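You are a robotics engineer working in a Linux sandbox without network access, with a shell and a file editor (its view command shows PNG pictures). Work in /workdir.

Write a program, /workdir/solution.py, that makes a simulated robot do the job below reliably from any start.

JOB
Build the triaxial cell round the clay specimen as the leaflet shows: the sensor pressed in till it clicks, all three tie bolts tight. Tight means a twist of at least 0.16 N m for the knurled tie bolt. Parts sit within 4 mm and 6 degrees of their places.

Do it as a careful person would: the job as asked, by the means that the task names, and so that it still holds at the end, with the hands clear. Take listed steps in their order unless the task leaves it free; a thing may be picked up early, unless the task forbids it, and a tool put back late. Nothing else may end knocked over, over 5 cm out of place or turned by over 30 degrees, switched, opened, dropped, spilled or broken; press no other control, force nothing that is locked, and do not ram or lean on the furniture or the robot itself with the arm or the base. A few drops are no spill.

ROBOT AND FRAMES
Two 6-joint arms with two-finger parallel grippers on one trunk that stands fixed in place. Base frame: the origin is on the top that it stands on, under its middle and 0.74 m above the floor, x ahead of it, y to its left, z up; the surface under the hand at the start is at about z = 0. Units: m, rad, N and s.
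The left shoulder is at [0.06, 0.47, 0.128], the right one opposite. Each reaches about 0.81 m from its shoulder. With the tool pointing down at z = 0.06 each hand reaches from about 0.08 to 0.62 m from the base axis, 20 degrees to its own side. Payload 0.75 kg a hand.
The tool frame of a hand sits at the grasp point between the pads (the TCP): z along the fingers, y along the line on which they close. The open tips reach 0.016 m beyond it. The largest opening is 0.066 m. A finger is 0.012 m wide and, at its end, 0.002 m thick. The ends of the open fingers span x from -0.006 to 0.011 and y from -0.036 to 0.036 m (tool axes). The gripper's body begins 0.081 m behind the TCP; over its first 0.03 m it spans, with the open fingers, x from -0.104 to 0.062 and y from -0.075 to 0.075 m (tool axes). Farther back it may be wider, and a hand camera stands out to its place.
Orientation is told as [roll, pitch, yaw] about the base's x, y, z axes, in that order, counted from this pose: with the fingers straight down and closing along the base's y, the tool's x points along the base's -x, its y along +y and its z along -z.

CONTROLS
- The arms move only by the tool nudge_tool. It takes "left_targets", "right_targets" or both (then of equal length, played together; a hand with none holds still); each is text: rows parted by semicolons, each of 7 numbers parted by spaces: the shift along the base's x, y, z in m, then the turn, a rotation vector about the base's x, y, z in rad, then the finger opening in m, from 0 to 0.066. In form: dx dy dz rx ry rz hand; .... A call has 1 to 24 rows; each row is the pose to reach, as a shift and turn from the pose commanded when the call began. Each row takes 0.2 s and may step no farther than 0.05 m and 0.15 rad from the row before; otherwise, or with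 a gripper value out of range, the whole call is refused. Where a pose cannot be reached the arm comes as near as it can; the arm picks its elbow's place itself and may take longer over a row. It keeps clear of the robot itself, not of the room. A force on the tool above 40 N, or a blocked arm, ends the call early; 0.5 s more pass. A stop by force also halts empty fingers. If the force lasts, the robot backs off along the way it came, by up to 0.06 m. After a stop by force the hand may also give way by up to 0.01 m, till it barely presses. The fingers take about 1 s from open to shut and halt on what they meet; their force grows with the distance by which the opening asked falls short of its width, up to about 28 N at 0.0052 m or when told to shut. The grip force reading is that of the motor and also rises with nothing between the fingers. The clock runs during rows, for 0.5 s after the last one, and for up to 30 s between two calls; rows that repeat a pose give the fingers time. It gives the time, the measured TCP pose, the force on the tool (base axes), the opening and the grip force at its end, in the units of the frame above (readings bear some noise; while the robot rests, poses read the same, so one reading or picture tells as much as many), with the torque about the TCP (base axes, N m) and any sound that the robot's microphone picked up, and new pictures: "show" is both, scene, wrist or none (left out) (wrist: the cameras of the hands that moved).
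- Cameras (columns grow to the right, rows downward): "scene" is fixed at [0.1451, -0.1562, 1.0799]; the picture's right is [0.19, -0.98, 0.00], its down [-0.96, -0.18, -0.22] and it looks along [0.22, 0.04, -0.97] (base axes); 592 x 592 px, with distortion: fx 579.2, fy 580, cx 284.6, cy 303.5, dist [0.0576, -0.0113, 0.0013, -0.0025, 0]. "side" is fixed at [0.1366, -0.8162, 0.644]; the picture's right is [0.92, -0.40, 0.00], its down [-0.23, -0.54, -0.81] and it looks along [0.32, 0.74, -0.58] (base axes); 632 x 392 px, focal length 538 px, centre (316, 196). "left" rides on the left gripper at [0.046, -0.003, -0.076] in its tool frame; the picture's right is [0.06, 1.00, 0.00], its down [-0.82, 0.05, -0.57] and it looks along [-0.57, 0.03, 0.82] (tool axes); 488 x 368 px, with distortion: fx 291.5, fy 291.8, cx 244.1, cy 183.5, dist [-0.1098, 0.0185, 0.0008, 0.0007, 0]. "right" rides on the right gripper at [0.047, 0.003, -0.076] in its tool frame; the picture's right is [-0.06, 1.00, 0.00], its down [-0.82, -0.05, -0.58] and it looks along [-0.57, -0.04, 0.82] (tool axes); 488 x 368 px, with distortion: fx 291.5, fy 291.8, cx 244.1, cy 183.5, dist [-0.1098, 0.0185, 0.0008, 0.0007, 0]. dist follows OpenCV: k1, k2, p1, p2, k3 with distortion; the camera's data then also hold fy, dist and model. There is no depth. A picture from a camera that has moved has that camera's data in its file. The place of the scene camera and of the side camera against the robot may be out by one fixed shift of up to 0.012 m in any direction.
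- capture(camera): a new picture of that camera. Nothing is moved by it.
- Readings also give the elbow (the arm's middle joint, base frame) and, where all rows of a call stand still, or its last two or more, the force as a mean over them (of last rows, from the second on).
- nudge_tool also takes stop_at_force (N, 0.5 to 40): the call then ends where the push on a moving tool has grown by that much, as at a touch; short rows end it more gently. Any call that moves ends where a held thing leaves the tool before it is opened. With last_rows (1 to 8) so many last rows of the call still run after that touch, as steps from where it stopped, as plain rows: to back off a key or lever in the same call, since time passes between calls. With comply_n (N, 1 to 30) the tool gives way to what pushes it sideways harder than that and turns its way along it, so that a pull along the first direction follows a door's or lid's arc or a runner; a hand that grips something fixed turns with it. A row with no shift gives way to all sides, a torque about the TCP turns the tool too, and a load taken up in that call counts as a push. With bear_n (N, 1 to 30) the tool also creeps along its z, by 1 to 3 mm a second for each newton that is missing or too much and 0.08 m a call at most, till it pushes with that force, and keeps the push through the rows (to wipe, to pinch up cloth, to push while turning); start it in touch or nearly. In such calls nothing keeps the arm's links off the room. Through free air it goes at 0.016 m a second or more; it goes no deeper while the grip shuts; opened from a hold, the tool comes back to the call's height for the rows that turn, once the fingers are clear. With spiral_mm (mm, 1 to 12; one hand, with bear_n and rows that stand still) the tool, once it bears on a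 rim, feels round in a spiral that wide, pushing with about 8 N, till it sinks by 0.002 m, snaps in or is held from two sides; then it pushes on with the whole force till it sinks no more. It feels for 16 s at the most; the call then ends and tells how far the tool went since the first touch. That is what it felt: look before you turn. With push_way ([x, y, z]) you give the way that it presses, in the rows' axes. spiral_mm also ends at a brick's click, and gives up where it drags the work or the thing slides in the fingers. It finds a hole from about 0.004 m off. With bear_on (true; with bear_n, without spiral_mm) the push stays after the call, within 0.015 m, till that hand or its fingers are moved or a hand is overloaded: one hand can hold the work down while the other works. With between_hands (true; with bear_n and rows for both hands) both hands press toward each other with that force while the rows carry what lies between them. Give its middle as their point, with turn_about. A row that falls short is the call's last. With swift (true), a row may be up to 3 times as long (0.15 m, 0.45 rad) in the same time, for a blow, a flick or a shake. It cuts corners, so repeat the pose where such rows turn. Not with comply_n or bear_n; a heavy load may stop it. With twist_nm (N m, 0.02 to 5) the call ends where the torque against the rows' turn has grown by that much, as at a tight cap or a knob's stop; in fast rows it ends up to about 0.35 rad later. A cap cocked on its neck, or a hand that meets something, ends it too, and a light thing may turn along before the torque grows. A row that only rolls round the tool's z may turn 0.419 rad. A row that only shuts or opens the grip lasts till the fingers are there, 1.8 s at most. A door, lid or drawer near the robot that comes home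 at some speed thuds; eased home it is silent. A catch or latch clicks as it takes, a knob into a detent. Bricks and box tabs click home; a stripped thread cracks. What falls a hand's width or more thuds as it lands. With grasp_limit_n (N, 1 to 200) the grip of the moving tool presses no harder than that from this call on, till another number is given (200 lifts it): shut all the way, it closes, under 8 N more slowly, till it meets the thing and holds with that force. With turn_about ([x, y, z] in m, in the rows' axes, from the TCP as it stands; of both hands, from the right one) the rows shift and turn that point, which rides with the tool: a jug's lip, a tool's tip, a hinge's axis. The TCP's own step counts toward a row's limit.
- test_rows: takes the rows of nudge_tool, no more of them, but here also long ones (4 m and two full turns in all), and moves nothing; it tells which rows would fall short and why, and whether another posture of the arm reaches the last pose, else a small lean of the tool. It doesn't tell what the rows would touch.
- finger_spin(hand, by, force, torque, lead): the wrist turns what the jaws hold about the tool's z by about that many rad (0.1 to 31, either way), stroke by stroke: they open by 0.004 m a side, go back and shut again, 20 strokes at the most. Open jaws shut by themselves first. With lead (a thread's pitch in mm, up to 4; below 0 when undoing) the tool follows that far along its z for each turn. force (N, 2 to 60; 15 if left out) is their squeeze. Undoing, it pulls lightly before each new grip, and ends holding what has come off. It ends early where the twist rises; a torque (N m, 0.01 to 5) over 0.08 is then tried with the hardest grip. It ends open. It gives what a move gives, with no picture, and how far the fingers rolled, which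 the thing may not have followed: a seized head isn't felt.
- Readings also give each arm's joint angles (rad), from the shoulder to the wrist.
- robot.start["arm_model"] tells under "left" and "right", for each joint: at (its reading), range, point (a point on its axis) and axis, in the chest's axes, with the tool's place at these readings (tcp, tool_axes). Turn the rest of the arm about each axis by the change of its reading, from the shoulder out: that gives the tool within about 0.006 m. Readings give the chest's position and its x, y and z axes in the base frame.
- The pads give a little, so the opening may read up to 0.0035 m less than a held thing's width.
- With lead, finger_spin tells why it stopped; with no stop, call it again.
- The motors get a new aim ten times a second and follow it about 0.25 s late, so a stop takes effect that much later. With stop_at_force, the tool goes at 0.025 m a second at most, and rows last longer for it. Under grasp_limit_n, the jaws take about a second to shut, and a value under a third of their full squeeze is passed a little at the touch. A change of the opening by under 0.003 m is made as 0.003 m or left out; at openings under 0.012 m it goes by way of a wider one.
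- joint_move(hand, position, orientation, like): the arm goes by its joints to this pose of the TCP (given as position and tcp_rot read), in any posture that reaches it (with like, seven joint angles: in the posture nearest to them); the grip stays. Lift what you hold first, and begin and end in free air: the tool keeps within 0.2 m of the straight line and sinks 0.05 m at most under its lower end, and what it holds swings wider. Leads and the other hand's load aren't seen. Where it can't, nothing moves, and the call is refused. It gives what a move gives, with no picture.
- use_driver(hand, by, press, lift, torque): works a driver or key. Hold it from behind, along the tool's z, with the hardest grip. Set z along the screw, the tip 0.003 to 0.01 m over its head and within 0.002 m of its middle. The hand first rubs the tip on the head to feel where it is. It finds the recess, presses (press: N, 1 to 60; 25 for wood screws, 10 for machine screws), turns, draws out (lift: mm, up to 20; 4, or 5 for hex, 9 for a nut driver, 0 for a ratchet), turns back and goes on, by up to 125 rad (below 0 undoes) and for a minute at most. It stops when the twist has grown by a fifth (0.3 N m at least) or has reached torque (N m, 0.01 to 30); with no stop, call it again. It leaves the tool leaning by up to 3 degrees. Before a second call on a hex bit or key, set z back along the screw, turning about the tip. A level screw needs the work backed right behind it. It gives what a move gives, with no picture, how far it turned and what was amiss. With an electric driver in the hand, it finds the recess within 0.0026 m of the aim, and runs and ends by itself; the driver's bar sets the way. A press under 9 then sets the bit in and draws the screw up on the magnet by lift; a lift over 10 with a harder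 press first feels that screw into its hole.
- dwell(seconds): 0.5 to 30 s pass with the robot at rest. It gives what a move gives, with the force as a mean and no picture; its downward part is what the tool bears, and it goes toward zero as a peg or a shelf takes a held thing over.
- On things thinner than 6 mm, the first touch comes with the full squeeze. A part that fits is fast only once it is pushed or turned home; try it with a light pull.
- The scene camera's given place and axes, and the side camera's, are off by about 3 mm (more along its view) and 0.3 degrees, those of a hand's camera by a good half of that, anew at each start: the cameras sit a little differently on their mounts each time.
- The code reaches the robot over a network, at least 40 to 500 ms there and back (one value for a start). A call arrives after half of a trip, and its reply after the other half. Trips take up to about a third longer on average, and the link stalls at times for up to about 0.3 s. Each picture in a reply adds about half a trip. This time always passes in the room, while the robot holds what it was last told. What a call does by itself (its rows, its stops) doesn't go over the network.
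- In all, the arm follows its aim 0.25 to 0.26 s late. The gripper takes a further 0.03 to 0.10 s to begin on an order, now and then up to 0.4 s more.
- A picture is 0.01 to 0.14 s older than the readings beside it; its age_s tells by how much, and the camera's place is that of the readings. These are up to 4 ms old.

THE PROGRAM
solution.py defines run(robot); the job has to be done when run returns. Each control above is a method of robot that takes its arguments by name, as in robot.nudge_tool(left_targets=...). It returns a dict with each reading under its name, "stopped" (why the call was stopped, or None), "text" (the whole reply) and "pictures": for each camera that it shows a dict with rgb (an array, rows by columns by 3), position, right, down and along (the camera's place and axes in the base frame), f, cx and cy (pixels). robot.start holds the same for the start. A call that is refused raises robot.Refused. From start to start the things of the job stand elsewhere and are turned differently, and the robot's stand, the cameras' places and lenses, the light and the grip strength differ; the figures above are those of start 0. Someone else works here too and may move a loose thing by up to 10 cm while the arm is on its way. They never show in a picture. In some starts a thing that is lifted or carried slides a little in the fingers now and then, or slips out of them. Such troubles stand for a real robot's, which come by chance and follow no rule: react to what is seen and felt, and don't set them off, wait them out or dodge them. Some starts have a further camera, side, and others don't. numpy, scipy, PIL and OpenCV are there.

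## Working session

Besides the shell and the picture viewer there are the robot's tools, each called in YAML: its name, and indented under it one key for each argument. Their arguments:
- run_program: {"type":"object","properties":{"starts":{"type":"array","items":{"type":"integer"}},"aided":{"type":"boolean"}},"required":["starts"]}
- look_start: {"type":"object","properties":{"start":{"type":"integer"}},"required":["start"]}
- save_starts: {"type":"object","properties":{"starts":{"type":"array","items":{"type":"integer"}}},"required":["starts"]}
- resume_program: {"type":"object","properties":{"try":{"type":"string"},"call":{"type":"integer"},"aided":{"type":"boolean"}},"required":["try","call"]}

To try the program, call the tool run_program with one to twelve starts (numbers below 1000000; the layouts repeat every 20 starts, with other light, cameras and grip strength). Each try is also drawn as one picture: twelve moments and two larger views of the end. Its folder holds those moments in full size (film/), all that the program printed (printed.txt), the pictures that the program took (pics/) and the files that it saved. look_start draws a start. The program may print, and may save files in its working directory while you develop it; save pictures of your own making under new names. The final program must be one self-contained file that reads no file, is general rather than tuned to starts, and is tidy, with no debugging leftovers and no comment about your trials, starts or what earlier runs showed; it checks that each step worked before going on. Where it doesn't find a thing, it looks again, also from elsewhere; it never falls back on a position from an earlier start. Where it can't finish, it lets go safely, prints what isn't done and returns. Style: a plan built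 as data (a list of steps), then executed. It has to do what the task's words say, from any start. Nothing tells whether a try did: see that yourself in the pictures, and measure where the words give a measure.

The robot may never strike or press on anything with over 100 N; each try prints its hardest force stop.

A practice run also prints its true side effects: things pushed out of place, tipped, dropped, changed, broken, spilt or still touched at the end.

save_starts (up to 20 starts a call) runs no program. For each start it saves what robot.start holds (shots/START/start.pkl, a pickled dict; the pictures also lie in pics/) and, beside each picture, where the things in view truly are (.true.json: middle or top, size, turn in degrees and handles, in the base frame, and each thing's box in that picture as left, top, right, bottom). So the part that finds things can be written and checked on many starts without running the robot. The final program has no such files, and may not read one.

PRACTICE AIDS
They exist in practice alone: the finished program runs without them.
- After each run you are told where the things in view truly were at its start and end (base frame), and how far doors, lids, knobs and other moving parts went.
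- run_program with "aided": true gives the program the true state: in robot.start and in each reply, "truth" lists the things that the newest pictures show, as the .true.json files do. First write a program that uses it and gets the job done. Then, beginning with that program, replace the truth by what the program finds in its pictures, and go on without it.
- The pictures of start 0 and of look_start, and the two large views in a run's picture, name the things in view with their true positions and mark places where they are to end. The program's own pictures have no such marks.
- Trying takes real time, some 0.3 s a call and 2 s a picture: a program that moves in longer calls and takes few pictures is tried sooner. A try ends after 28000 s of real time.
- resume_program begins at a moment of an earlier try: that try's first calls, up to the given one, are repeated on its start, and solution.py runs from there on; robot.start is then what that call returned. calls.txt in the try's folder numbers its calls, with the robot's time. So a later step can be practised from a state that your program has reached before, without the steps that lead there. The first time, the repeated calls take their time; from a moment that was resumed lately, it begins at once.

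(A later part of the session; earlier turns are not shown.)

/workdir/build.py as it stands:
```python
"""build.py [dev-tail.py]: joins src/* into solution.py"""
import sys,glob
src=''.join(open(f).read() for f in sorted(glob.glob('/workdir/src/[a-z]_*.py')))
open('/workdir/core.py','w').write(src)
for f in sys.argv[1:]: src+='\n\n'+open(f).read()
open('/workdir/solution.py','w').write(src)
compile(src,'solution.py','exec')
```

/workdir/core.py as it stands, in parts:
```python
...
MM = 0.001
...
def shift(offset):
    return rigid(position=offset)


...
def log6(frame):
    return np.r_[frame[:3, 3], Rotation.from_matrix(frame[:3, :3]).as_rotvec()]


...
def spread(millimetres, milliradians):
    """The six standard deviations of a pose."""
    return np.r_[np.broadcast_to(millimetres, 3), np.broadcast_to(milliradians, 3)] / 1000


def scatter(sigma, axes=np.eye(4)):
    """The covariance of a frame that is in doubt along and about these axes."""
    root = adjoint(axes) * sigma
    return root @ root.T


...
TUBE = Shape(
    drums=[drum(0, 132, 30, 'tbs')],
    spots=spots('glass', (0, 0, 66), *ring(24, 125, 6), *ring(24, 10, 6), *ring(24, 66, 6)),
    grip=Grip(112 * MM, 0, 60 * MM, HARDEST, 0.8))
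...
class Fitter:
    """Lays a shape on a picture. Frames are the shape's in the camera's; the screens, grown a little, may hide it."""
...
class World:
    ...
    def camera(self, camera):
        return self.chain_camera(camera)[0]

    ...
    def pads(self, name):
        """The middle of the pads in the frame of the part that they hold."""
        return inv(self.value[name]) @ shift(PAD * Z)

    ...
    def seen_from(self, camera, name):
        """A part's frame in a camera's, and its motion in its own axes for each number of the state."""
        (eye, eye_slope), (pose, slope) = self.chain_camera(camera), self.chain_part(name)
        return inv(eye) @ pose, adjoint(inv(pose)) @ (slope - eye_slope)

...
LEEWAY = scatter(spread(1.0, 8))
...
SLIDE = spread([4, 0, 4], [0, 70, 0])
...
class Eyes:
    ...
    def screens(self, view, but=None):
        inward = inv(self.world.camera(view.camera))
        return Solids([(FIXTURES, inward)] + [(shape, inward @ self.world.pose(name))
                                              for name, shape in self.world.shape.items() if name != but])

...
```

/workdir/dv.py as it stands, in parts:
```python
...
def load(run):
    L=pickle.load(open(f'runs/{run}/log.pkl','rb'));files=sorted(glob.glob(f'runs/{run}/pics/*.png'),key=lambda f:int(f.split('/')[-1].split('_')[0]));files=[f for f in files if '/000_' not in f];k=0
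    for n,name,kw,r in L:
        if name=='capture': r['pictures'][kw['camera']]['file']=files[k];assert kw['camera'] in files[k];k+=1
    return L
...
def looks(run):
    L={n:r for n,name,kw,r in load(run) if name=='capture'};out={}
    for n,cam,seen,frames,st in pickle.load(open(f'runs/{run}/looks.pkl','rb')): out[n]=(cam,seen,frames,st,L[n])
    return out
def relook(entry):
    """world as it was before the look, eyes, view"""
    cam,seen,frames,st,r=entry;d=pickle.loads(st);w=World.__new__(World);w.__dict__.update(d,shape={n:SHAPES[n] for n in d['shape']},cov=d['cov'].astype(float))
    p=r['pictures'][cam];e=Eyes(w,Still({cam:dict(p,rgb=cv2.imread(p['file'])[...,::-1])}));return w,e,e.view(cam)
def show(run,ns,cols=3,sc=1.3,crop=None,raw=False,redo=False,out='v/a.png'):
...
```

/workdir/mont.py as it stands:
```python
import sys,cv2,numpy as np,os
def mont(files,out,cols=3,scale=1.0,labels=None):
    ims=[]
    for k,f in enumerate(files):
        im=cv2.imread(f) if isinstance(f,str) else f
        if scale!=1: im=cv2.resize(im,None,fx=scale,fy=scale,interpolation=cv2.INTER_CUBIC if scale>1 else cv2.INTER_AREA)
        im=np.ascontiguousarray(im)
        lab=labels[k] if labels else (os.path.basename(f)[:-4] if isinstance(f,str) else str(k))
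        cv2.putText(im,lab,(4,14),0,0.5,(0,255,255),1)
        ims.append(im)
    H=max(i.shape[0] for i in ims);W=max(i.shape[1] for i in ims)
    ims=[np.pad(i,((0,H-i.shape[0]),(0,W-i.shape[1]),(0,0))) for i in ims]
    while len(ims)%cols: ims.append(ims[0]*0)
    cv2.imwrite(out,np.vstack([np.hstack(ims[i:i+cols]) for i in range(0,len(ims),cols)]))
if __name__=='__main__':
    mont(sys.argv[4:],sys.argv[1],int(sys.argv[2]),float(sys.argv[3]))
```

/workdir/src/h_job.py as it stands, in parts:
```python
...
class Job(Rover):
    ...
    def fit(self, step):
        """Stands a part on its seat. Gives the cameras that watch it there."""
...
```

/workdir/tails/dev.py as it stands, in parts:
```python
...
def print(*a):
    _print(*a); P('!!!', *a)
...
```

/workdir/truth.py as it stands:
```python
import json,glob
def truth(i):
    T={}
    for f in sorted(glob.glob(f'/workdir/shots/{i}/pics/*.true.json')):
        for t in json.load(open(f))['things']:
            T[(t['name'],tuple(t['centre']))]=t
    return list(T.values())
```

```bash
cd /workdir && python3 build.py && python3 - <<'E'
from dv import *
show('037_start524',[332,351,352,354,355,358,359,360,362],3,1.0)
E
sed -n '/  353 move/,/FOUND/p' runs/037_start524/dev.txt | cut -c1-140; python3 - <<'E'
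import pickle
L=pickle.load(open('/workdir/runs/037_start524/log.pkl','rb'))
for n,name,kw,r in L:
    if n in(353,356,357): print(n,name,r['text'][:600])
E
```

```text
  353 move r 2 rows t=703 miss [0.3 0.1 1.3] tz 0.09 
  354 look right ok: be cy sr s2 rm  
  355 look left ok: be sr s2 rm b1  BAD clay
     offset clay [-0.  -0.4  2.4] lean 0.1 
  356 grip r 49 -> 49.099999999999994 0.1 
  357 move r 7 rows t=708 miss [-1.4 -0.6 -1.3] 
  358 look right ok: be sr s2  BAD clay
  359 look left ok: be sr s2 rm b1  BAD clay
     offset clay [-0.1 -0.4 -0. ] lean 0.1 UNSEEN
!!! stack clay: the clay is not to be seen on its seat
!!! find again clay 359
  360 look scene ok: be hd s2 cp te rm b1 b2 b3  
  361 move r 12 rows t=716 miss [0.7 1.1 1.1] 
  362 look right ok: be sr s1 s2 te  
  363 move r 7 rows t=721 miss [0.4 0.6 2. ] 
  364 look right ok: be sr s1 cp te rm  
  365 move l 12 rows t=727 miss [-0.9  0.5  0.5] 
  366 look left ok: be cy sr s2 cp te  
     FOUND clay [237.   31.7  17.5] lean 90
353 nudge_tool time_s: 702.6
left_position: [0.4231, 0.022, 0.1242]
left_tcp_rot: [0.0, -0.703, -2.094]
left_ft_force: [1.8, -1.0, -1.0]
left_wrist_torque: [0.01, 0.08, -0.01]
left_opening: 0.066
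left_gripper_force: 0.1
left_joint angles: [0.667, 0.737, 0.0, 0.946, 0.707, 1.395, -1.534]
left_elbow: [0.253, 0.3179, 0.3102]
right_position: [0.3505, -0.0973, 0.1096]
right_tcp_rot: [-0.024, 0.681, 2.777]
right_ft_force: [-0.6, -0.7, -1.9]
right_wrist_torque: [0.1, 0.07, 0.09]
right_opening: 0.0342
right_gripper_force: 3.9
right_joint angles: [1.176, 0.396, 0.0, 1.574, -0.731, 1.222, -1.33]
right_elbow: [0.126, -
356 nudge_tool time_s: 705.3
left_position: [0.4229, 0.0221, 0.1244]
left_tcp_rot: [0.0, -0.703, -2.094]
left_ft_force: [2.0, -2.7, 0.1]
left_mean force: [2.43, -1.72, -0.42]
left_wrist_torque: [0.01, 0.02, 0.0]
left_opening: 0.066
left_gripper_force: 0.0
left_joint angles: [0.667, 0.737, 0.0, 0.946, 0.707, 1.393, -1.534]
left_elbow: [0.253, 0.3179, 0.3102]
right_position: [0.3505, -0.0972, 0.1098]
right_tcp_rot: [-0.026, 0.681, 2.775]
right_ft_force: [0.3, 1.3, -0.5]
right_mean force: [0.16, 0.5, -1.09]
right_wrist_torque: [-0.07, 0.1, -0.06]
right_opening: 0.0491
right_gripper_force: 0.1
right_joint angles
357 nudge_tool time_s: 708.5
left_position: [0.4229, 0.0221, 0.1245]
left_tcp_rot: [0.0, -0.703, -2.094]
left_ft_force: [2.1, -2.4, 0.0]
left_wrist_torque: [0.04, 0.02, 0.0]
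left_opening: 0.066
left_gripper_force: 0.0
left_joint angles: [0.667, 0.737, 0.0, 0.946, 0.707, 1.393, -1.534]
left_elbow: [0.253, 0.3179, 0.3102]
right_position: [0.3064, -0.0815, 0.1611]
right_tcp_rot: [-0.021, 0.679, 2.785]
right_ft_force: [-1.9, -4.0, -2.5]
right_wrist_torque: [0.02, -0.06, -0.03]
right_opening: 0.0491
right_gripper_force: 0.1
right_joint angles: [1.283, 0.34, 0.0, 1.482, -0.693, 1.398, -1.361]
right_elbow: [0.1039,
```

View /workdir/v/a.png

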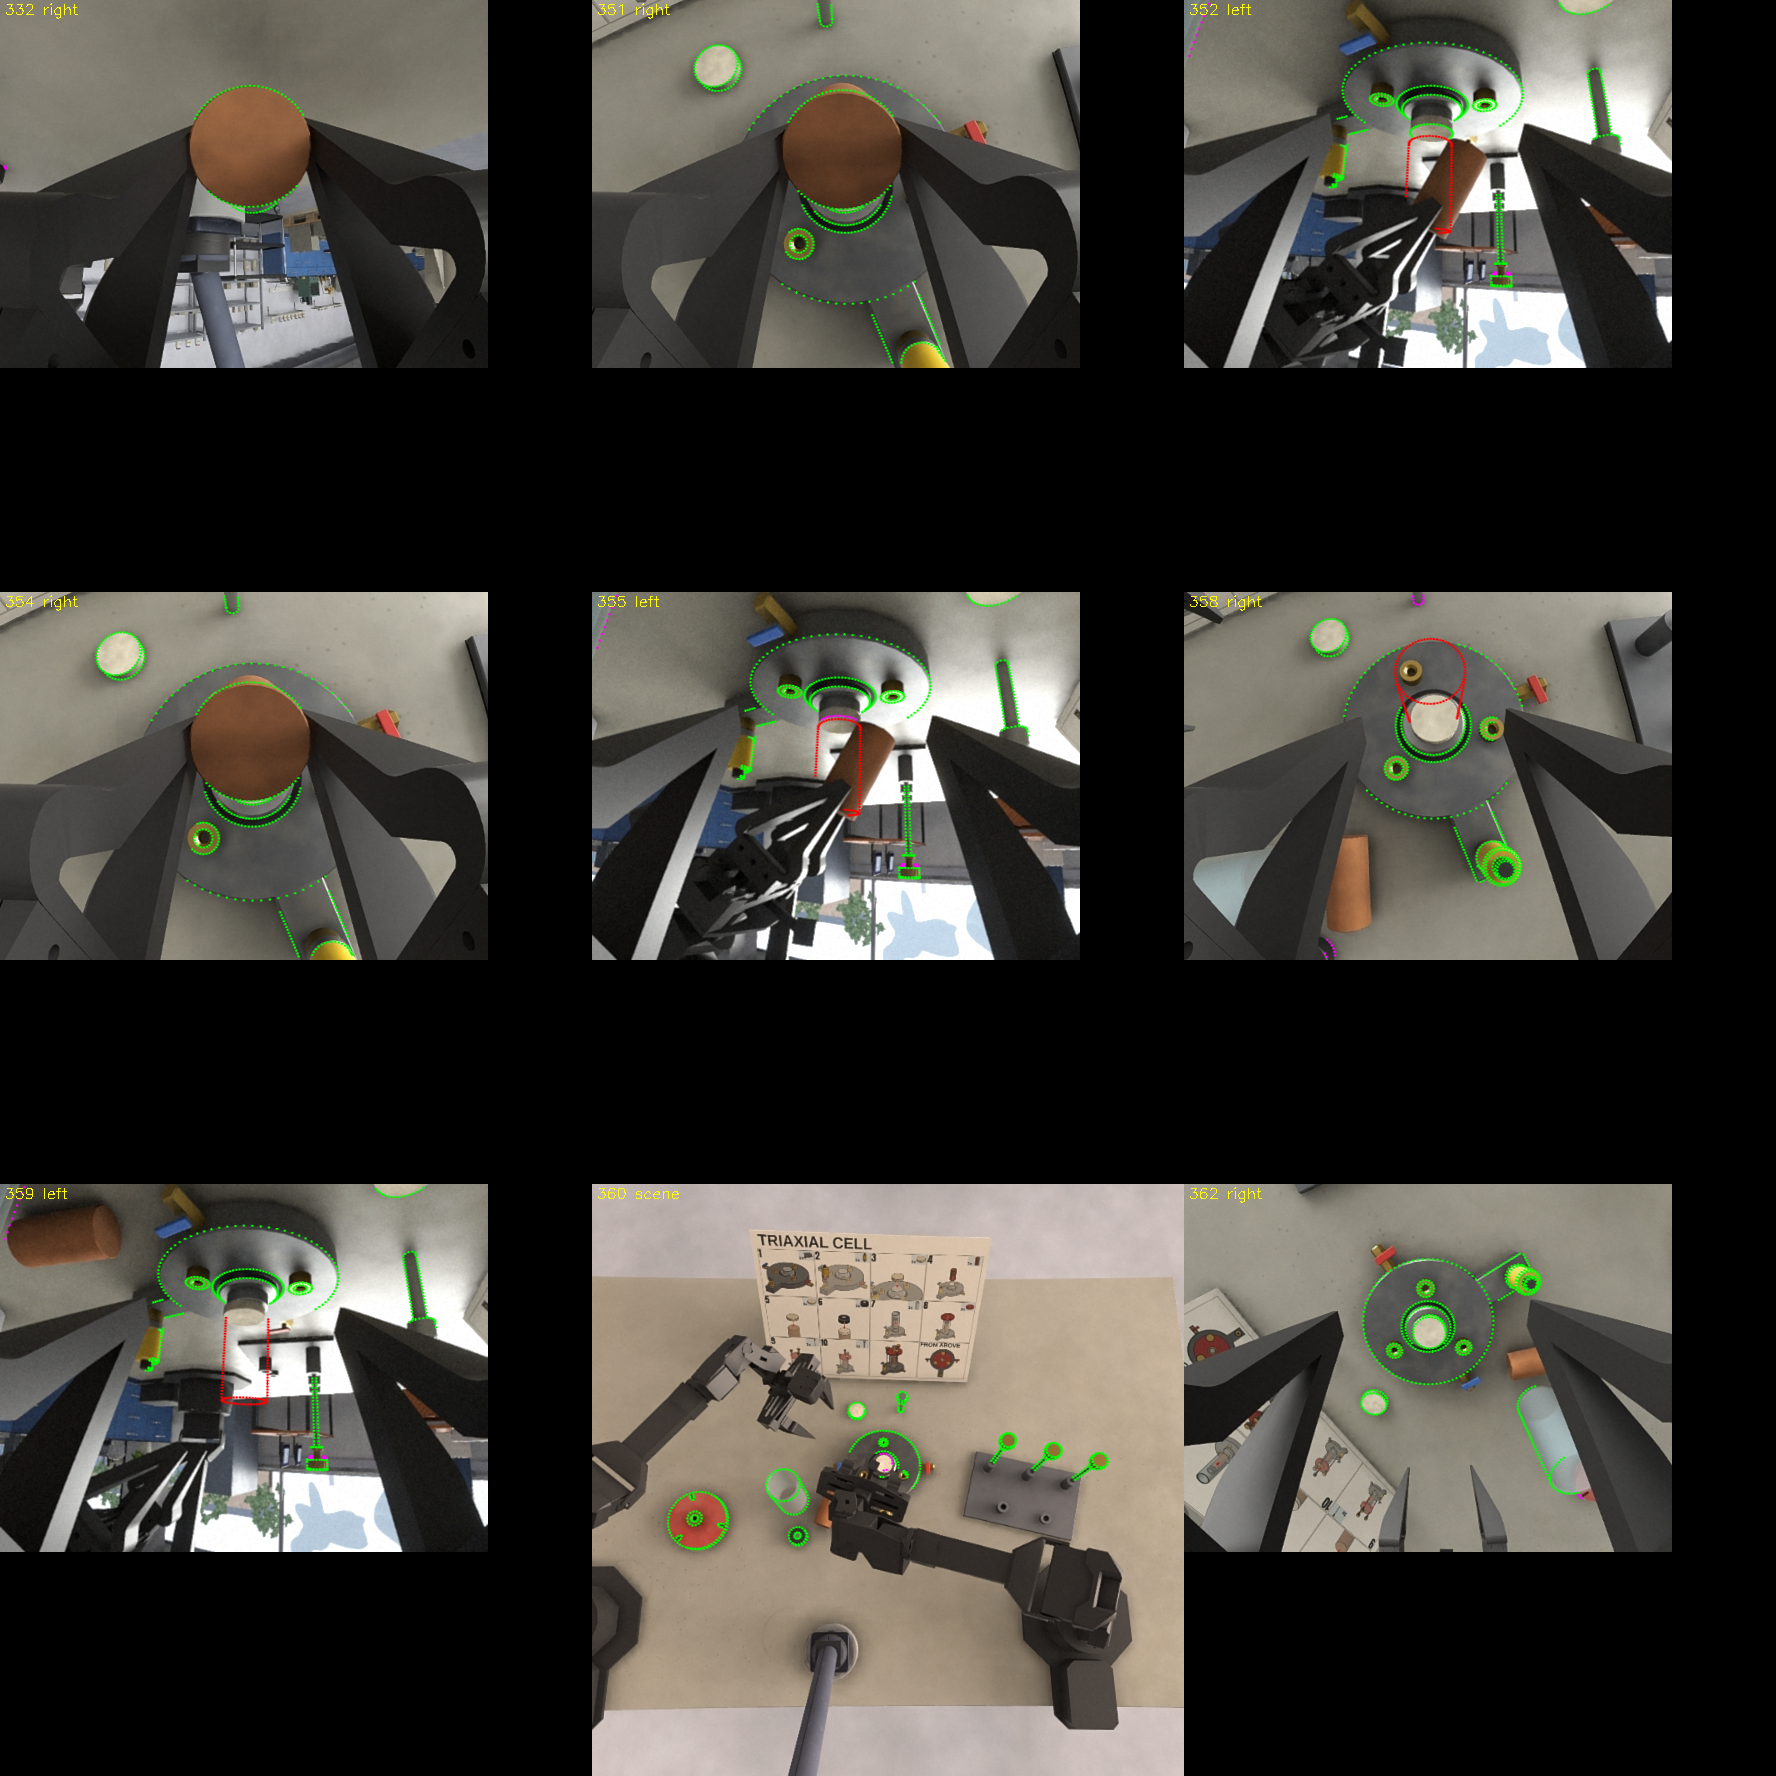

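```bash
cd /workdir && python3 - <<'E'
from dv import *
show('037_start721',[397,402,403,405,406,425,426,428,429,457,460,461],4,0.9)
E
sed -n '/  395 grip/,/  462 move/p' runs/037_start721/dev.txt | grep look | cut -c1-100 | tr -s ' ' | sed 's/ok:.*te /ok: te /' | tr '\n' ';'
```

```text
 397 look left ok: te ; 402 look left ok: BAD tube; 403 look right ok: te rm ; 405 look left ok: BAD tube; 406 look right ok: te rm ; 410 look left ok: rm b2 BAD tube; 411 look right ok: te rm ; 415 look left ok: rm b2 BAD tube; 416 look right ok: te rm ; 420 look left ok: rm b2 BAD tube; 421 look right ok: te rm ; 425 look left ok: rm b1 b2 BAD tube; 426 look right ok: te rm ; 428 look left ok: rm b1 b2 BAD tube; 429 look right ok: be sr rm BAD tube; 433 look left ok: rm b1 b2 BAD tube; 434 look right ok: te rm ; 436 look left ok: rm b1 b2 BAD tube; 437 look right ok: be sr rm BAD tube; 440 look left ok: rm b1 b2 BAD tube; 441 look right ok: te rm ; 443 look left ok: rm b1 b2 BAD tube; 444 look right ok: be sr rm BAD tube; 447 look left ok: rm b1 b2 BAD tube; 448 look right ok: te rm ; 450 look left ok: rm b1 b2 BAD tube; 451 look right ok: te rm ; 453 look left ok: rm b1 b2 BAD tube; 454 look right ok: te rm ; 456 look left ok: rm b1 b2 BAD tube; 457 look right ok: be sr rm BAD tube; 460 look left ok: te rm b1 b2 ; 461 look right ok: te rm ;
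```

View /workdir/v/a.png

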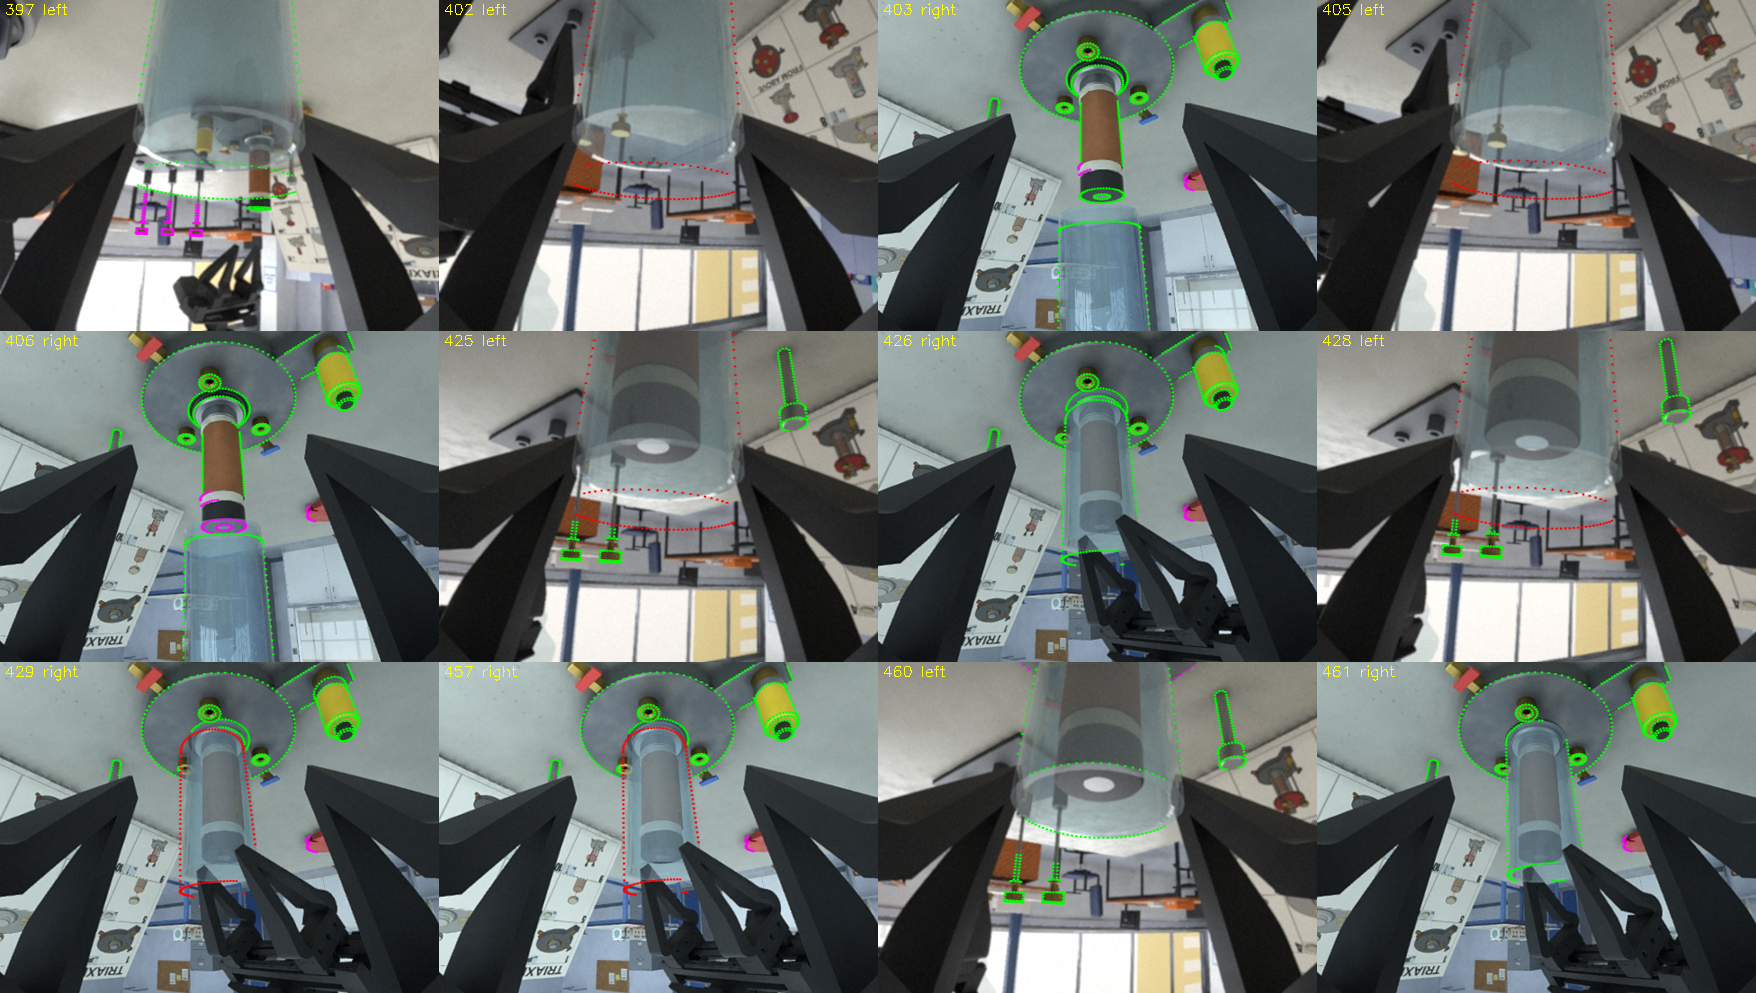

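```bash
cd /workdir && cat > t45.py <<'E'
from dv import *
K=looks('037_start721')
for n in [397,402,403,405,406,410,411,415,420,425,426,428,429,433,436,440,443,456,460]:
    w,e,v=relook(K[n]);name='tube'
    g,slope=w.seen_from(v.camera,name);cov=slope@w.cov@slope.T
    F=Fitter(v,TUBE,e.screens(v,name));out=[]
    for lab,gg,c in [('plain',g,cov+LEEWAY),('slide',g,cov+LEEWAY+scatter(SLIDE,w.pads(name)))]+[(f'z{z}',g@shift(z*MM*Z),cov+LEEWAY+scatter(spread([1,0,2.5],[0,20,0]),w.pads(name))) for z in(-7,-14,7)]:
        f=F.fit(gg,c)
        out.append(lab+(' -' if not f else ' s%.2f n%d dz%.0f'%(f.support,f.count,log6(inv(g)@f.frame)[2]*1e3)))
    print(n,v.camera[0],' | '.join(out))
E
python3 t45.py; grep -h "in hand vs plan" runs/03[0-7]_*/dev.txt | tr -d '[]' | awk '{d=sqrt($5*$5+$7*$7); if(d>4.5)print}' | head -30; grep -h "in hand vs plan" runs/03[0-7]_*/dev.txt | wc -l
```

```text
397 l plain s0.57 n88 dz-0 | slide s0.58 n89 dz-0 | z-7 s0.77 n77 dz-14 | z-14 s0.77 n83 dz-15 | z7 s0.47 n103 dz12
402 l plain s0.51 n85 dz4 | slide s0.51 n95 dz3 | z-7 s0.54 n80 dz-13 | z-14 s0.77 n77 dz-15 | z7 s0.53 n93 dz7
403 r plain s0.63 n73 dz-1 | slide s0.89 n79 dz-14 | z-7 s0.90 n79 dz-13 | z-14 s0.92 n79 dz-14 | z7 s0.62 n73 dz-1
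405 l plain s0.44 n87 dz6 | slide s0.47 n89 dz6 | z-7 s0.51 n82 dz-13 | z-14 s0.77 n78 dz-15 | z7 s0.55 n94 dz9
406 r plain s0.61 n79 dz-1 | slide s0.94 n83 dz-12 | z-7 s0.95 n83 dz-12 | z-14 s0.95 n83 dz-12 | z7 s0.64 n74 dz13
410 l plain s0.42 n91 dz1 | slide s0.59 n97 dz10 | z-7 s0.67 n79 dz-13 | z-14 s0.68 n82 dz-14 | z7 s0.59 n95 dz10
411 r plain s0.53 n121 dz3 | slide s0.87 n129 dz-12 | z-7 s0.87 n130 dz-12 | z-14 s0.84 n131 dz-12 | z7 s0.53 n120 dz7
415 l plain s0.43 n87 dz-1 | slide s0.59 n87 dz6 | z-7 s0.56 n79 dz-14 | z-14 s0.88 n78 dz-14 | z7 s0.59 n95 dz8
420 l plain s0.47 n90 dz-0 | slide s0.60 n88 dz8 | z-7 s0.74 n78 dz-13 | z-14 s0.90 n80 dz-15 | z7 s0.60 n96 dz9
425 l plain s0.29 n91 dz0 | slide s0.62 n78 dz-14 | z-7 s0.45 n78 dz-8 | z-14 s0.81 n78 dz-14 | z7 s0.55 n95 dz10
426 r plain s0.59 n125 dz-1 | slide s0.66 n118 dz-14 | z-7 s0.59 n122 dz-11 | z-14 s0.58 n122 dz-12 | z7 s0.63 n127 dz-0
428 l plain s0.38 n85 dz0 | slide s0.48 n85 dz8 | z-7 s0.51 n77 dz-10 | z-14 s0.50 n76 dz-10 | z7 s0.60 n93 dz8
429 r plain s0.58 n126 dz0 | slide s0.69 n123 dz-10 | z-7 s0.71 n123 dz-10 | z-14 s0.65 n123 dz-11 | z7 s0.53 n128 dz1
433 l plain s0.43 n87 dz2 | slide s0.59 n78 dz-14 | z-7 s0.53 n78 dz-7 | z-14 s0.83 n78 dz-14 | z7 s0.60 n89 dz10
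436 l plain s0.44 n87 dz1 | slide s0.52 n85 dz9 | z-7 s0.44 n77 dz-9 | z-14 s0.57 n76 dz-9 | z7 s0.56 n86 dz8
440 l plain s0.37 n81 dz-6 | slide s0.69 n80 dz-13 | z-7 s0.64 n76 dz-12 | z-14 s0.74 n78 dz-13 | z7 s0.64 n88 dz11
443 l plain s0.51 n88 dz2 | slide s0.65 n78 dz-13 | z-7 s0.82 n77 dz-14 | z-14 s0.80 n79 dz-14 | z7 s0.59 n91 dz10
456 l plain s0.33 n89 dz4 | slide s0.68 n79 dz-13 | z-7 s0.68 n80 dz-14 | z-14 s0.75 n77 dz-14 | z7 s0.61 n89 dz10
460 l plain s0.39 n85 dz-4 | slide s0.87 n79 dz-13 | z-7 s0.78 n79 dz-13 | z-14 s0.89 n79 dz-13 | z7 s0.65 n89 dz13
     in hand vs plan    6.7   -0.1    1.5   -0.4 -127.7   -4.9
     in hand vs plan    7.4    0.1    1.1    1.6 -186.1    1.4
     in hand vs plan   7.8   0.    3.2   6.3 -16.9  -6.3
547
```

```bash
cd /workdir && ls && wc -l src/*.py && cat src/f_planner.py
```

```text
arm.pkl
ba.pkl
ba.py
build.py
core.py
cov.pkl
dev.txt
dk
dl
dv.py
ed1.py
ed10.py
ed11.py
ed12.py
ed2.py
ed3.py
ed4.py
ed5.py
ed6.py
ed7.py
ed8.py
ed9.py
fit_fric.py
fit_q.py
kin.py
mk
mont.py
old
pics
plot.py
rp.py
runs
shapefit.py
shots
sim.py
solution.py
src
start0
sub.py
t.py
t10.py
t11.py
t12.py
t13.py
t14.py
t15.py
t16.py
t17.py
t18.py
t19.py
t2.py
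t20.py
t21.py
t22.py
t23.py
t24.py
t25.py
t26.py
t27.py
t28.py
t29.py
t3.py
t30.py
t31.py
t32.py
t33.py
t34.py
t35.py
t36.py
t37.py
t38.py
t39.py
t4.py
t40.py
t41.py
t42.py
t43.py
t44.py
t45.py
t5.py
t6.py
t7.py
t8.py
t9.py
t_b.py
t_e.py
t_f.py
t_fric.py
t_h.py
t_hand.py
t_k.py
t_k2.py
t_k3.py
t_m.py
t_p.py
t_r.py
t_s.py
t_s2.py
t_tr.py
t_x.py
tails
truth.py
v
vis0.py
   168 src/a_geometry.py
   211 src/b_shapes.py
   259 src/c_view.py
   151 src/d_world.py
   246 src/e_eyes.py
   255 src/f_planner.py
   185 src/g_arms.py
   595 src/h_job.py
  2070 total


# ---------------------------------------------------------------- choosing poses and ways

BODY_MARGIN, ARM_MARGIN, WAY_MARGIN = 5 * MM, 12 * MM, 20 * MM
LINE_OF_SIGHT = np.array([0, -0.15, 1]) / np.hypot(0.15, 1)
GRASP_TILTS, GRASP_SPINS = np.radians(np.arange(-150, 151, 7.5)), np.radians(np.arange(0, 360, 10))
TIP_GAP, STAND_OFF, LIFT = 1.5 * MM, 70 * MM, 50 * MM
Choice = namedtuple('Choice', 'cost hand grasp width opening')


def release_opening(shape):
    return min(shape.grip.width + 14 * MM, WIDE_OPEN)


def sweep(arc):
    """Turns about z all along a clockwise arc, from its end back to its start."""
    return rigid(turn(Z, np.linspace(-arc, 0, int(arc / 0.25) + 2)))


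def joint_length(steps):
    """About how far, in metres, the hand goes in these steps of the joints."""
    return norm(steps * [0.45, 0.45, 0.35, 0.17, 0.2, 0.13], axis=-1)


class Planner:
    """Tells which poses an arm can take, and finds ways between them."""

    def __init__(self, world):
        self.world = world
        self.tried = {hand: [] for hand in HANDS}       # a second attempt is better made with another grasp

    def ease(self, hand, tools):
        """How far, in rad, the nearest joint is from its end. A stretched arm is unsteady, so the elbow counts less."""
        angles = self.world.angles_for(hand, tools)
        return np.minimum((angles - JOINT_LOW) / [1, 1, 3, 1, 1, 1], JOINT_HIGH - angles).min(-1)

    def balls(self, hand, tools=None):
        """An arm and its load as centres and radii, where it is or at these tool frames."""
        world, load = self.world, self.world.held(hand)
        tools = world.tool(hand)[None] if tools is None else tools
        links = robot_links(hand, tools, world.opening[hand])
        if load:
            points = carry(tools @ world.value[load], skin(world.shape[load]))
            links.append((points, np.zeros(points.shape[1])))
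        return (np.vstack([centres.reshape(-1, 3) for centres, _ in links]),
                np.concatenate([np.tile(radii, len(tools)) for _, radii in links]))

    def clearance(self, hand, tools, opening, ignore=(), other_arm=None, table=True):
        """For each tool frame, the room that the arm and its load have; the bulkier links are asked for more."""
        world, load = self.world, self.world.held(hand)
        solids, links = world.solids(ignore), robot_links(hand, tools, opening)
        margins = [0, 0] + [BODY_MARGIN] * len(HAND_BALLS) + [ARM_MARGIN] * 2
        if load and load not in ignore:
            links.append((carry(tools @ world.value[load], skin(world.shape[load])), 0))
            margins.append(0)
        room = np.full(tools.shape[:-2], 0.06)
        for (centres, radii), margin in zip(links, margins):
            distance = solids.distance(centres)
            if table or margin:
                distance = np.minimum(distance, centres[..., 2])
            if other_arm:
                apart = (cdist(centres.reshape(-1, 3), other_arm[0]) - other_arm[1]).min(1)
                distance = np.minimum(distance, apart.reshape(distance.shape) - ARM_MARGIN)
            room = np.minimum(room, (distance - radii).min(-1) - margin)
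        return room

    def stops(self, hand, end, room):
        """Joint angles for one end of a way, followed by those of places with room above and beside it."""
        angle, radius, height, heading, tilt, roll = to_polar(hand, end)
        tools = from_polar(hand, [
            (angle + aside / radius, max(radius - pull, 0.2), height + rise, heading, tilt * share, roll * share)
            for rise in (0.02, 0.07, 0.12, 0.18, 0.25, 0.32) for pull in (-0.06, 0, 0.07, 0.16, 0.26)
            for aside, share in ((0, 1), (0, 0.4), (-0.08, 1), (0.08, 1))])
        tools = tools[self.ease(hand, tools) > 0.06]
        return self.world.angles_for(hand, np.vstack([end[None], tools[room(tools) > WAY_MARGIN]]))

    def route(self, hand, goal, margin=WAY_MARGIN):
        """A short one of many ways up, across and down that keeps clear, as joint angles row by row."""
        world, other_arm = self.world, self.balls(OTHER[hand])
        ends = np.array([world.tool(hand), goal])

        def room(tools):
            return self.clearance(hand, tools, world.opening[hand], other_arm=other_arm)

        @cache
        def is_clear(start, end):
            angles = np.linspace(start, end, int(joint_length(np.subtract(end, start)) / 0.015) + 2)
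            near_ends = end_room[:, None] + 0.2 * joint_length(angles - np.array([[first[0]], [last[0]]]))
            return (room(world.tools_at(hand, angles)) >= np.minimum(near_ends.min(0), margin)).all()

        end_room = room(ends) - 1.5 * MM
        if end_room[1] < 0 or self.ease(hand, goal) < 0:
            raise Trouble(f'the {hand} arm cannot be where it is needed')
        first, last = (self.stops(hand, end, room) for end in ends)
        lengths = (joint_length(first - first[0])[:, None] + joint_length(first[:, None] - last)
                   + joint_length(last - last[0]))
        ranks = np.unique(np.geomspace(1, lengths.size, 700).astype(int)) - 1
        for index in np.argsort(lengths, axis=None)[ranks]:
            up, down = divmod(index, len(last))
            corners = [tuple(angles) for angles in (first[0], first[up], last[down], last[0])]
            if is_clear(*corners[:2]) and is_clear(*corners[2:]) and is_clear(*corners[1:3]):
                return self.paced(hand, np.array(corners))
        raise Trouble(f'the {hand} arm has no clear way')

    def paced(self, hand, corners):
        """Rows along a way: short ones at its corners and where there is little room, since the arm trails behind."""
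        marks = np.r_[0, np.cumsum(joint_length(np.diff(corners, axis=0)) + 1e-9)]
        along = np.linspace(0, marks[-1], int(marks[-1] / 0.008) + 2)

        def angles_at(places):
            return np.transpose([np.interp(places, marks, joint) for joint in corners.T])

        room = self.clearance(hand, self.world.tools_at(hand, angles_at(along)), self.world.opening[hand])
        steps = np.clip(np.minimum(0.65 * room, np.sqrt(0.02 * np.abs(along[:, None] - marks).min(1))), 0.008, 0.04)
        rows = np.r_[0, np.cumsum(2 * np.diff(along) / (steps[1:] + steps[:-1]))]
        return angles_at(np.interp(np.linspace(0, rows[-1], int(rows[-1]) + 2)[1:], rows, along))

    def viewpoints(self, hand, target, distances, lowest=0.0):
        """Tool frames in reach from which the hand's camera looks at a point."""
        headings, tilts, distances = (grid.ravel() for grid in np.meshgrid(
            np.radians(np.arange(0, 360, 15)), np.radians(np.arange(-30, 41, 10)), distances))
        eye, axes = self.world.value[hand, 'lens'], attitude(headings, tilts)
        sights = eye[:3, 3] + distances[:, None] * (eye[:3, :3] @ LINE_OF_SIGHT)
        tools = rigid(axes, target - np.einsum('nij,nj->ni', axes, sights))
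        radius = norm((tools[:, :3, 3] - SHOULDER[hand])[:, :2], axis=1)
        return tools[(self.ease(hand, tools) > 0.1) & (tools[:, 2, 3] > lowest) & (radius > 0.2)]

    def first_clear(self, hand, tools, costs, other_arm, room=WAY_MARGIN + 5 * MM):
        """The cheapest of these tool frames that has room."""
        order = np.argsort(costs)
        for batch in np.array_split(order, len(order) // 20 + 1):
            clear = self.clearance(hand, tools[batch], WIDE_OPEN, other_arm=other_arm) > room if len(batch) else []
            if np.any(clear):
                return tools[batch[clear][0]]
        raise Trouble(f'the {hand} hand has no place to look from')

    def grasps(self, name, pose):
        """Tool frames in a part's frame, by place along its axis, by tilt and by spin about its axis."""
        grip = self.world.shape[name].grip
        if is_lying(pose):
            tilts, spins = GRASP_TILTS, GRASP_SPINS + bearing(pose[2])
            heights = np.array([[grip.height]] + [[height] for height, _ in grip.others])
        else:
            tilts, spins = GRASP_TILTS[np.abs(GRASP_TILTS) < 1.4], GRASP_SPINS
            lowest = grip.floor + TIP_GAP + 6.2 * MM * (np.cos(tilts) + np.abs(np.sin(tilts)))
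            heights = np.maximum(grip.height, lowest)[None]
        return rigid(attitude(spins, tilts[:, None]), heights[..., None, None] * Z) @ shift(-PAD * Z)

    def bother(self, hand, name, tools, offsets, opening):
        """What speaks against gripping a part with these tool frames, backing off and moving by the offsets."""
        stages = np.array([tools, tools @ shift(-0.035 * Z), tools @ shift(-STAND_OFF * Z)]
                          + [shift(way) @ tools for way in offsets])
        ease = self.ease(hand, stages).min(0)
        cost = np.full(ease.shape, np.inf)
        able = (ease > 0.02) & (np.abs(tools[..., 2, 1]) < 0.12) & (tools[..., 2, 2] < -0.2)
        if able.any():
            room = self.clearance(hand, stages[:, able], opening, ignore=[name], table=False).min(0)
            polars = to_polar(hand, tools[able])
            cost[able] = (np.where(room > 2 * MM, 0, np.inf) + 3 * np.exp(-room / 0.007)
                          + 2 * np.exp(-ease[able] / 0.08) + polars[:, 4] ** 2 + 0.03 * polars[:, 3] ** 2)
            for tried in self.tried[hand]:
                cost[able] += 3 * np.exp(-(((tools[able] - tried) * [1.4, 1.4, 1.4, 30]) ** 2).sum((1, 2)))
        return cost

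    def can_turn(self, hand, name, tools):
        able = (self.ease(hand, tools) > 0.06) & (tools[..., 2, 2] < -0.5)
        if able.any():
            opening = release_opening(self.world.shape[name])
            able[able] = self.clearance(hand, tools[able], opening, [name], table=False) > 2.5 * MM
        return able

    def arcs(self, hand, name, tools):
        """For tool frames all round an upright part, through how many rad the hand can turn it clockwise."""
        able = self.can_turn(hand, name, tools)
        reached = np.cumprod([np.roll(able, k, axis=-1) for k in range(len(GRASP_SPINS))], axis=0)
        return GRASP_SPINS[1] * reached[1:].sum(0)

    def swing(self, hand, name, axis, grasp, most):
        """Through how many rad the arm can take a grasp clockwise round an axis."""
        tools = axis @ rigid(turn(Z, -np.arange(0.05, most, 0.05))) @ grasp
        return 0.05 * np.cumprod(self.can_turn(hand, name, tools)).sum()

    def placing(self, hand, name, tools, approach, turning):
        """What speaks against ending with tool frames all round a part; turning weighs the arc that is left."""
        cost = self.bother(hand, name, tools, approach, release_opening(self.world.shape[name]))
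        return cost + turning / (self.arcs(hand, name, tools) + 0.01) if turning else cost

    def looks_alike(self, name, seat, turns):
        """Whether a part may sit on its seat turned by these angles."""
        return np.abs(wrap(turns, 2 * np.pi / (1 if is_lying(seat) else self.world.shape[name].symmetry or 36))) < 0.01

    def endings(self, name, pose, seat, approach, turning=0):
        """For each hand and each grasp of a part, the least that speaks against ending with it on a seat."""
        tools = seat @ self.grasps(name, pose)
        allowed = self.looks_alike(name, seat, GRASP_SPINS - GRASP_SPINS[:, None])
        costs = {hand: self.placing(hand, name, tools, approach, turning) for hand in HANDS}
        return {hand: np.where(allowed, cost[..., None, :], np.inf).min(-1) for hand, cost in costs.items()}

    def choose(self, name, pose, endings=None):
        """The best hand, grasp and opening to take a part with. The usual place and a wide opening are liked best."""
        grip, choices = self.world.shape[name].grip, []
        widths = [grip.width] + [width for _, width in grip.others]
        for place, (grasps, width) in enumerate(zip(self.grasps(name, pose), widths)):
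            for hand, (narrow, spare) in itertools.product(HANDS, enumerate((22 * MM, 11 * MM))):
                opening = min(width + spare, WIDE_OPEN)
                costs = self.bother(hand, name, pose @ grasps, [LIFT * Z], opening) + narrow + 0.5 * place
                costs += endings[hand][place] if endings else 0
                choices.append(Choice(costs.min(), hand, grasps.reshape(-1, 4, 4)[costs.argmin()], width, opening))
        return min(choices, key=lambda choice: choice.cost)

    def best_turn(self, name, seat, approach, turning):
        """How best to turn a held part about its axis on its seat."""
        tools = seat @ rigid(turn(Z, GRASP_SPINS)) @ inv(self.world.value[name])
        costs = self.placing(self.world.holder[name], name, tools, approach, turning)
        costs[~self.looks_alike(name, seat, GRASP_SPINS)] = np.inf
        if costs.min() == np.inf:
            raise Trouble(f'the {name} cannot be set down the way it is held')
        return rigid(turn(Z, GRASP_SPINS[costs.argmin()]))

    def choose_for_turning(self, name, seat):
        """The best hand and first grasp for strokes round a part while it sinks to its seat, and their arc."""
        shape, poses = self.world.shape[name], (self.world.pose(name), seat)
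        grasps = self.grasps(name, seat)[0]
        costs = np.array([np.maximum(*(self.placing(hand, name, pose @ grasps, [], 4) for pose in poses))
                          for hand in HANDS])
        if costs.min() == np.inf:
            raise Trouble(f'no hand can turn the {name}')
        side, tilt, spin = np.unravel_index(costs.argmin(), costs.shape)
        choice = Choice(costs.min(), HANDS[side], grasps[tilt, spin], shape.grip.width, release_opening(shape))
        return choice, min(self.swing(choice.hand, name, pose, choice.grasp, 6) for pose in poses)

    def stopover(self, name, endings):
        """A grasp and a place on the table such that a part put down there can be taken on to its seat."""
        pose, best = self.world.pose(name), (np.inf, None, None)
        least = self.choose(name, pose).cost
        places = table_grid(0.04, (0.12, -0.4), (0.5, 0.4))
        room = self.world.solids([name]).distance(places + 0.02 * Z, 0.15)
        reach = np.max([norm(places - SHOULDER[hand] * (X + Y), axis=1) for hand in HANDS], axis=0)
        rest = np.eye(4)
        if is_lying(pose):
            rest = lying_frame(self.world.shape[name])
            rest = rest @ rigid(turn(Z, bearing(rest[2]) - bearing(pose[2])))
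        for place in places[np.argsort(0.2 * reach - room)[:45:3]]:
            for heading in np.radians(np.arange(0, 360, 45) if is_lying(pose) else [0]):
                spot = rigid(turn(Z, heading), place) @ rest
                onward = self.choose(name, spot, endings)
                if least + onward.cost < best[0]:
                    first = self.choose(name, pose, self.endings(name, pose, spot, [LIFT * Z]))
                    best = min(best, (first.cost + onward.cost, first, spot), key=lambda option: option[0])
            if best[0] < least + 4 or least == np.inf:
                break
        if best[0] == np.inf:
            raise Trouble(f'no hand can bring the {name} to its place')
        return best[1:]
```

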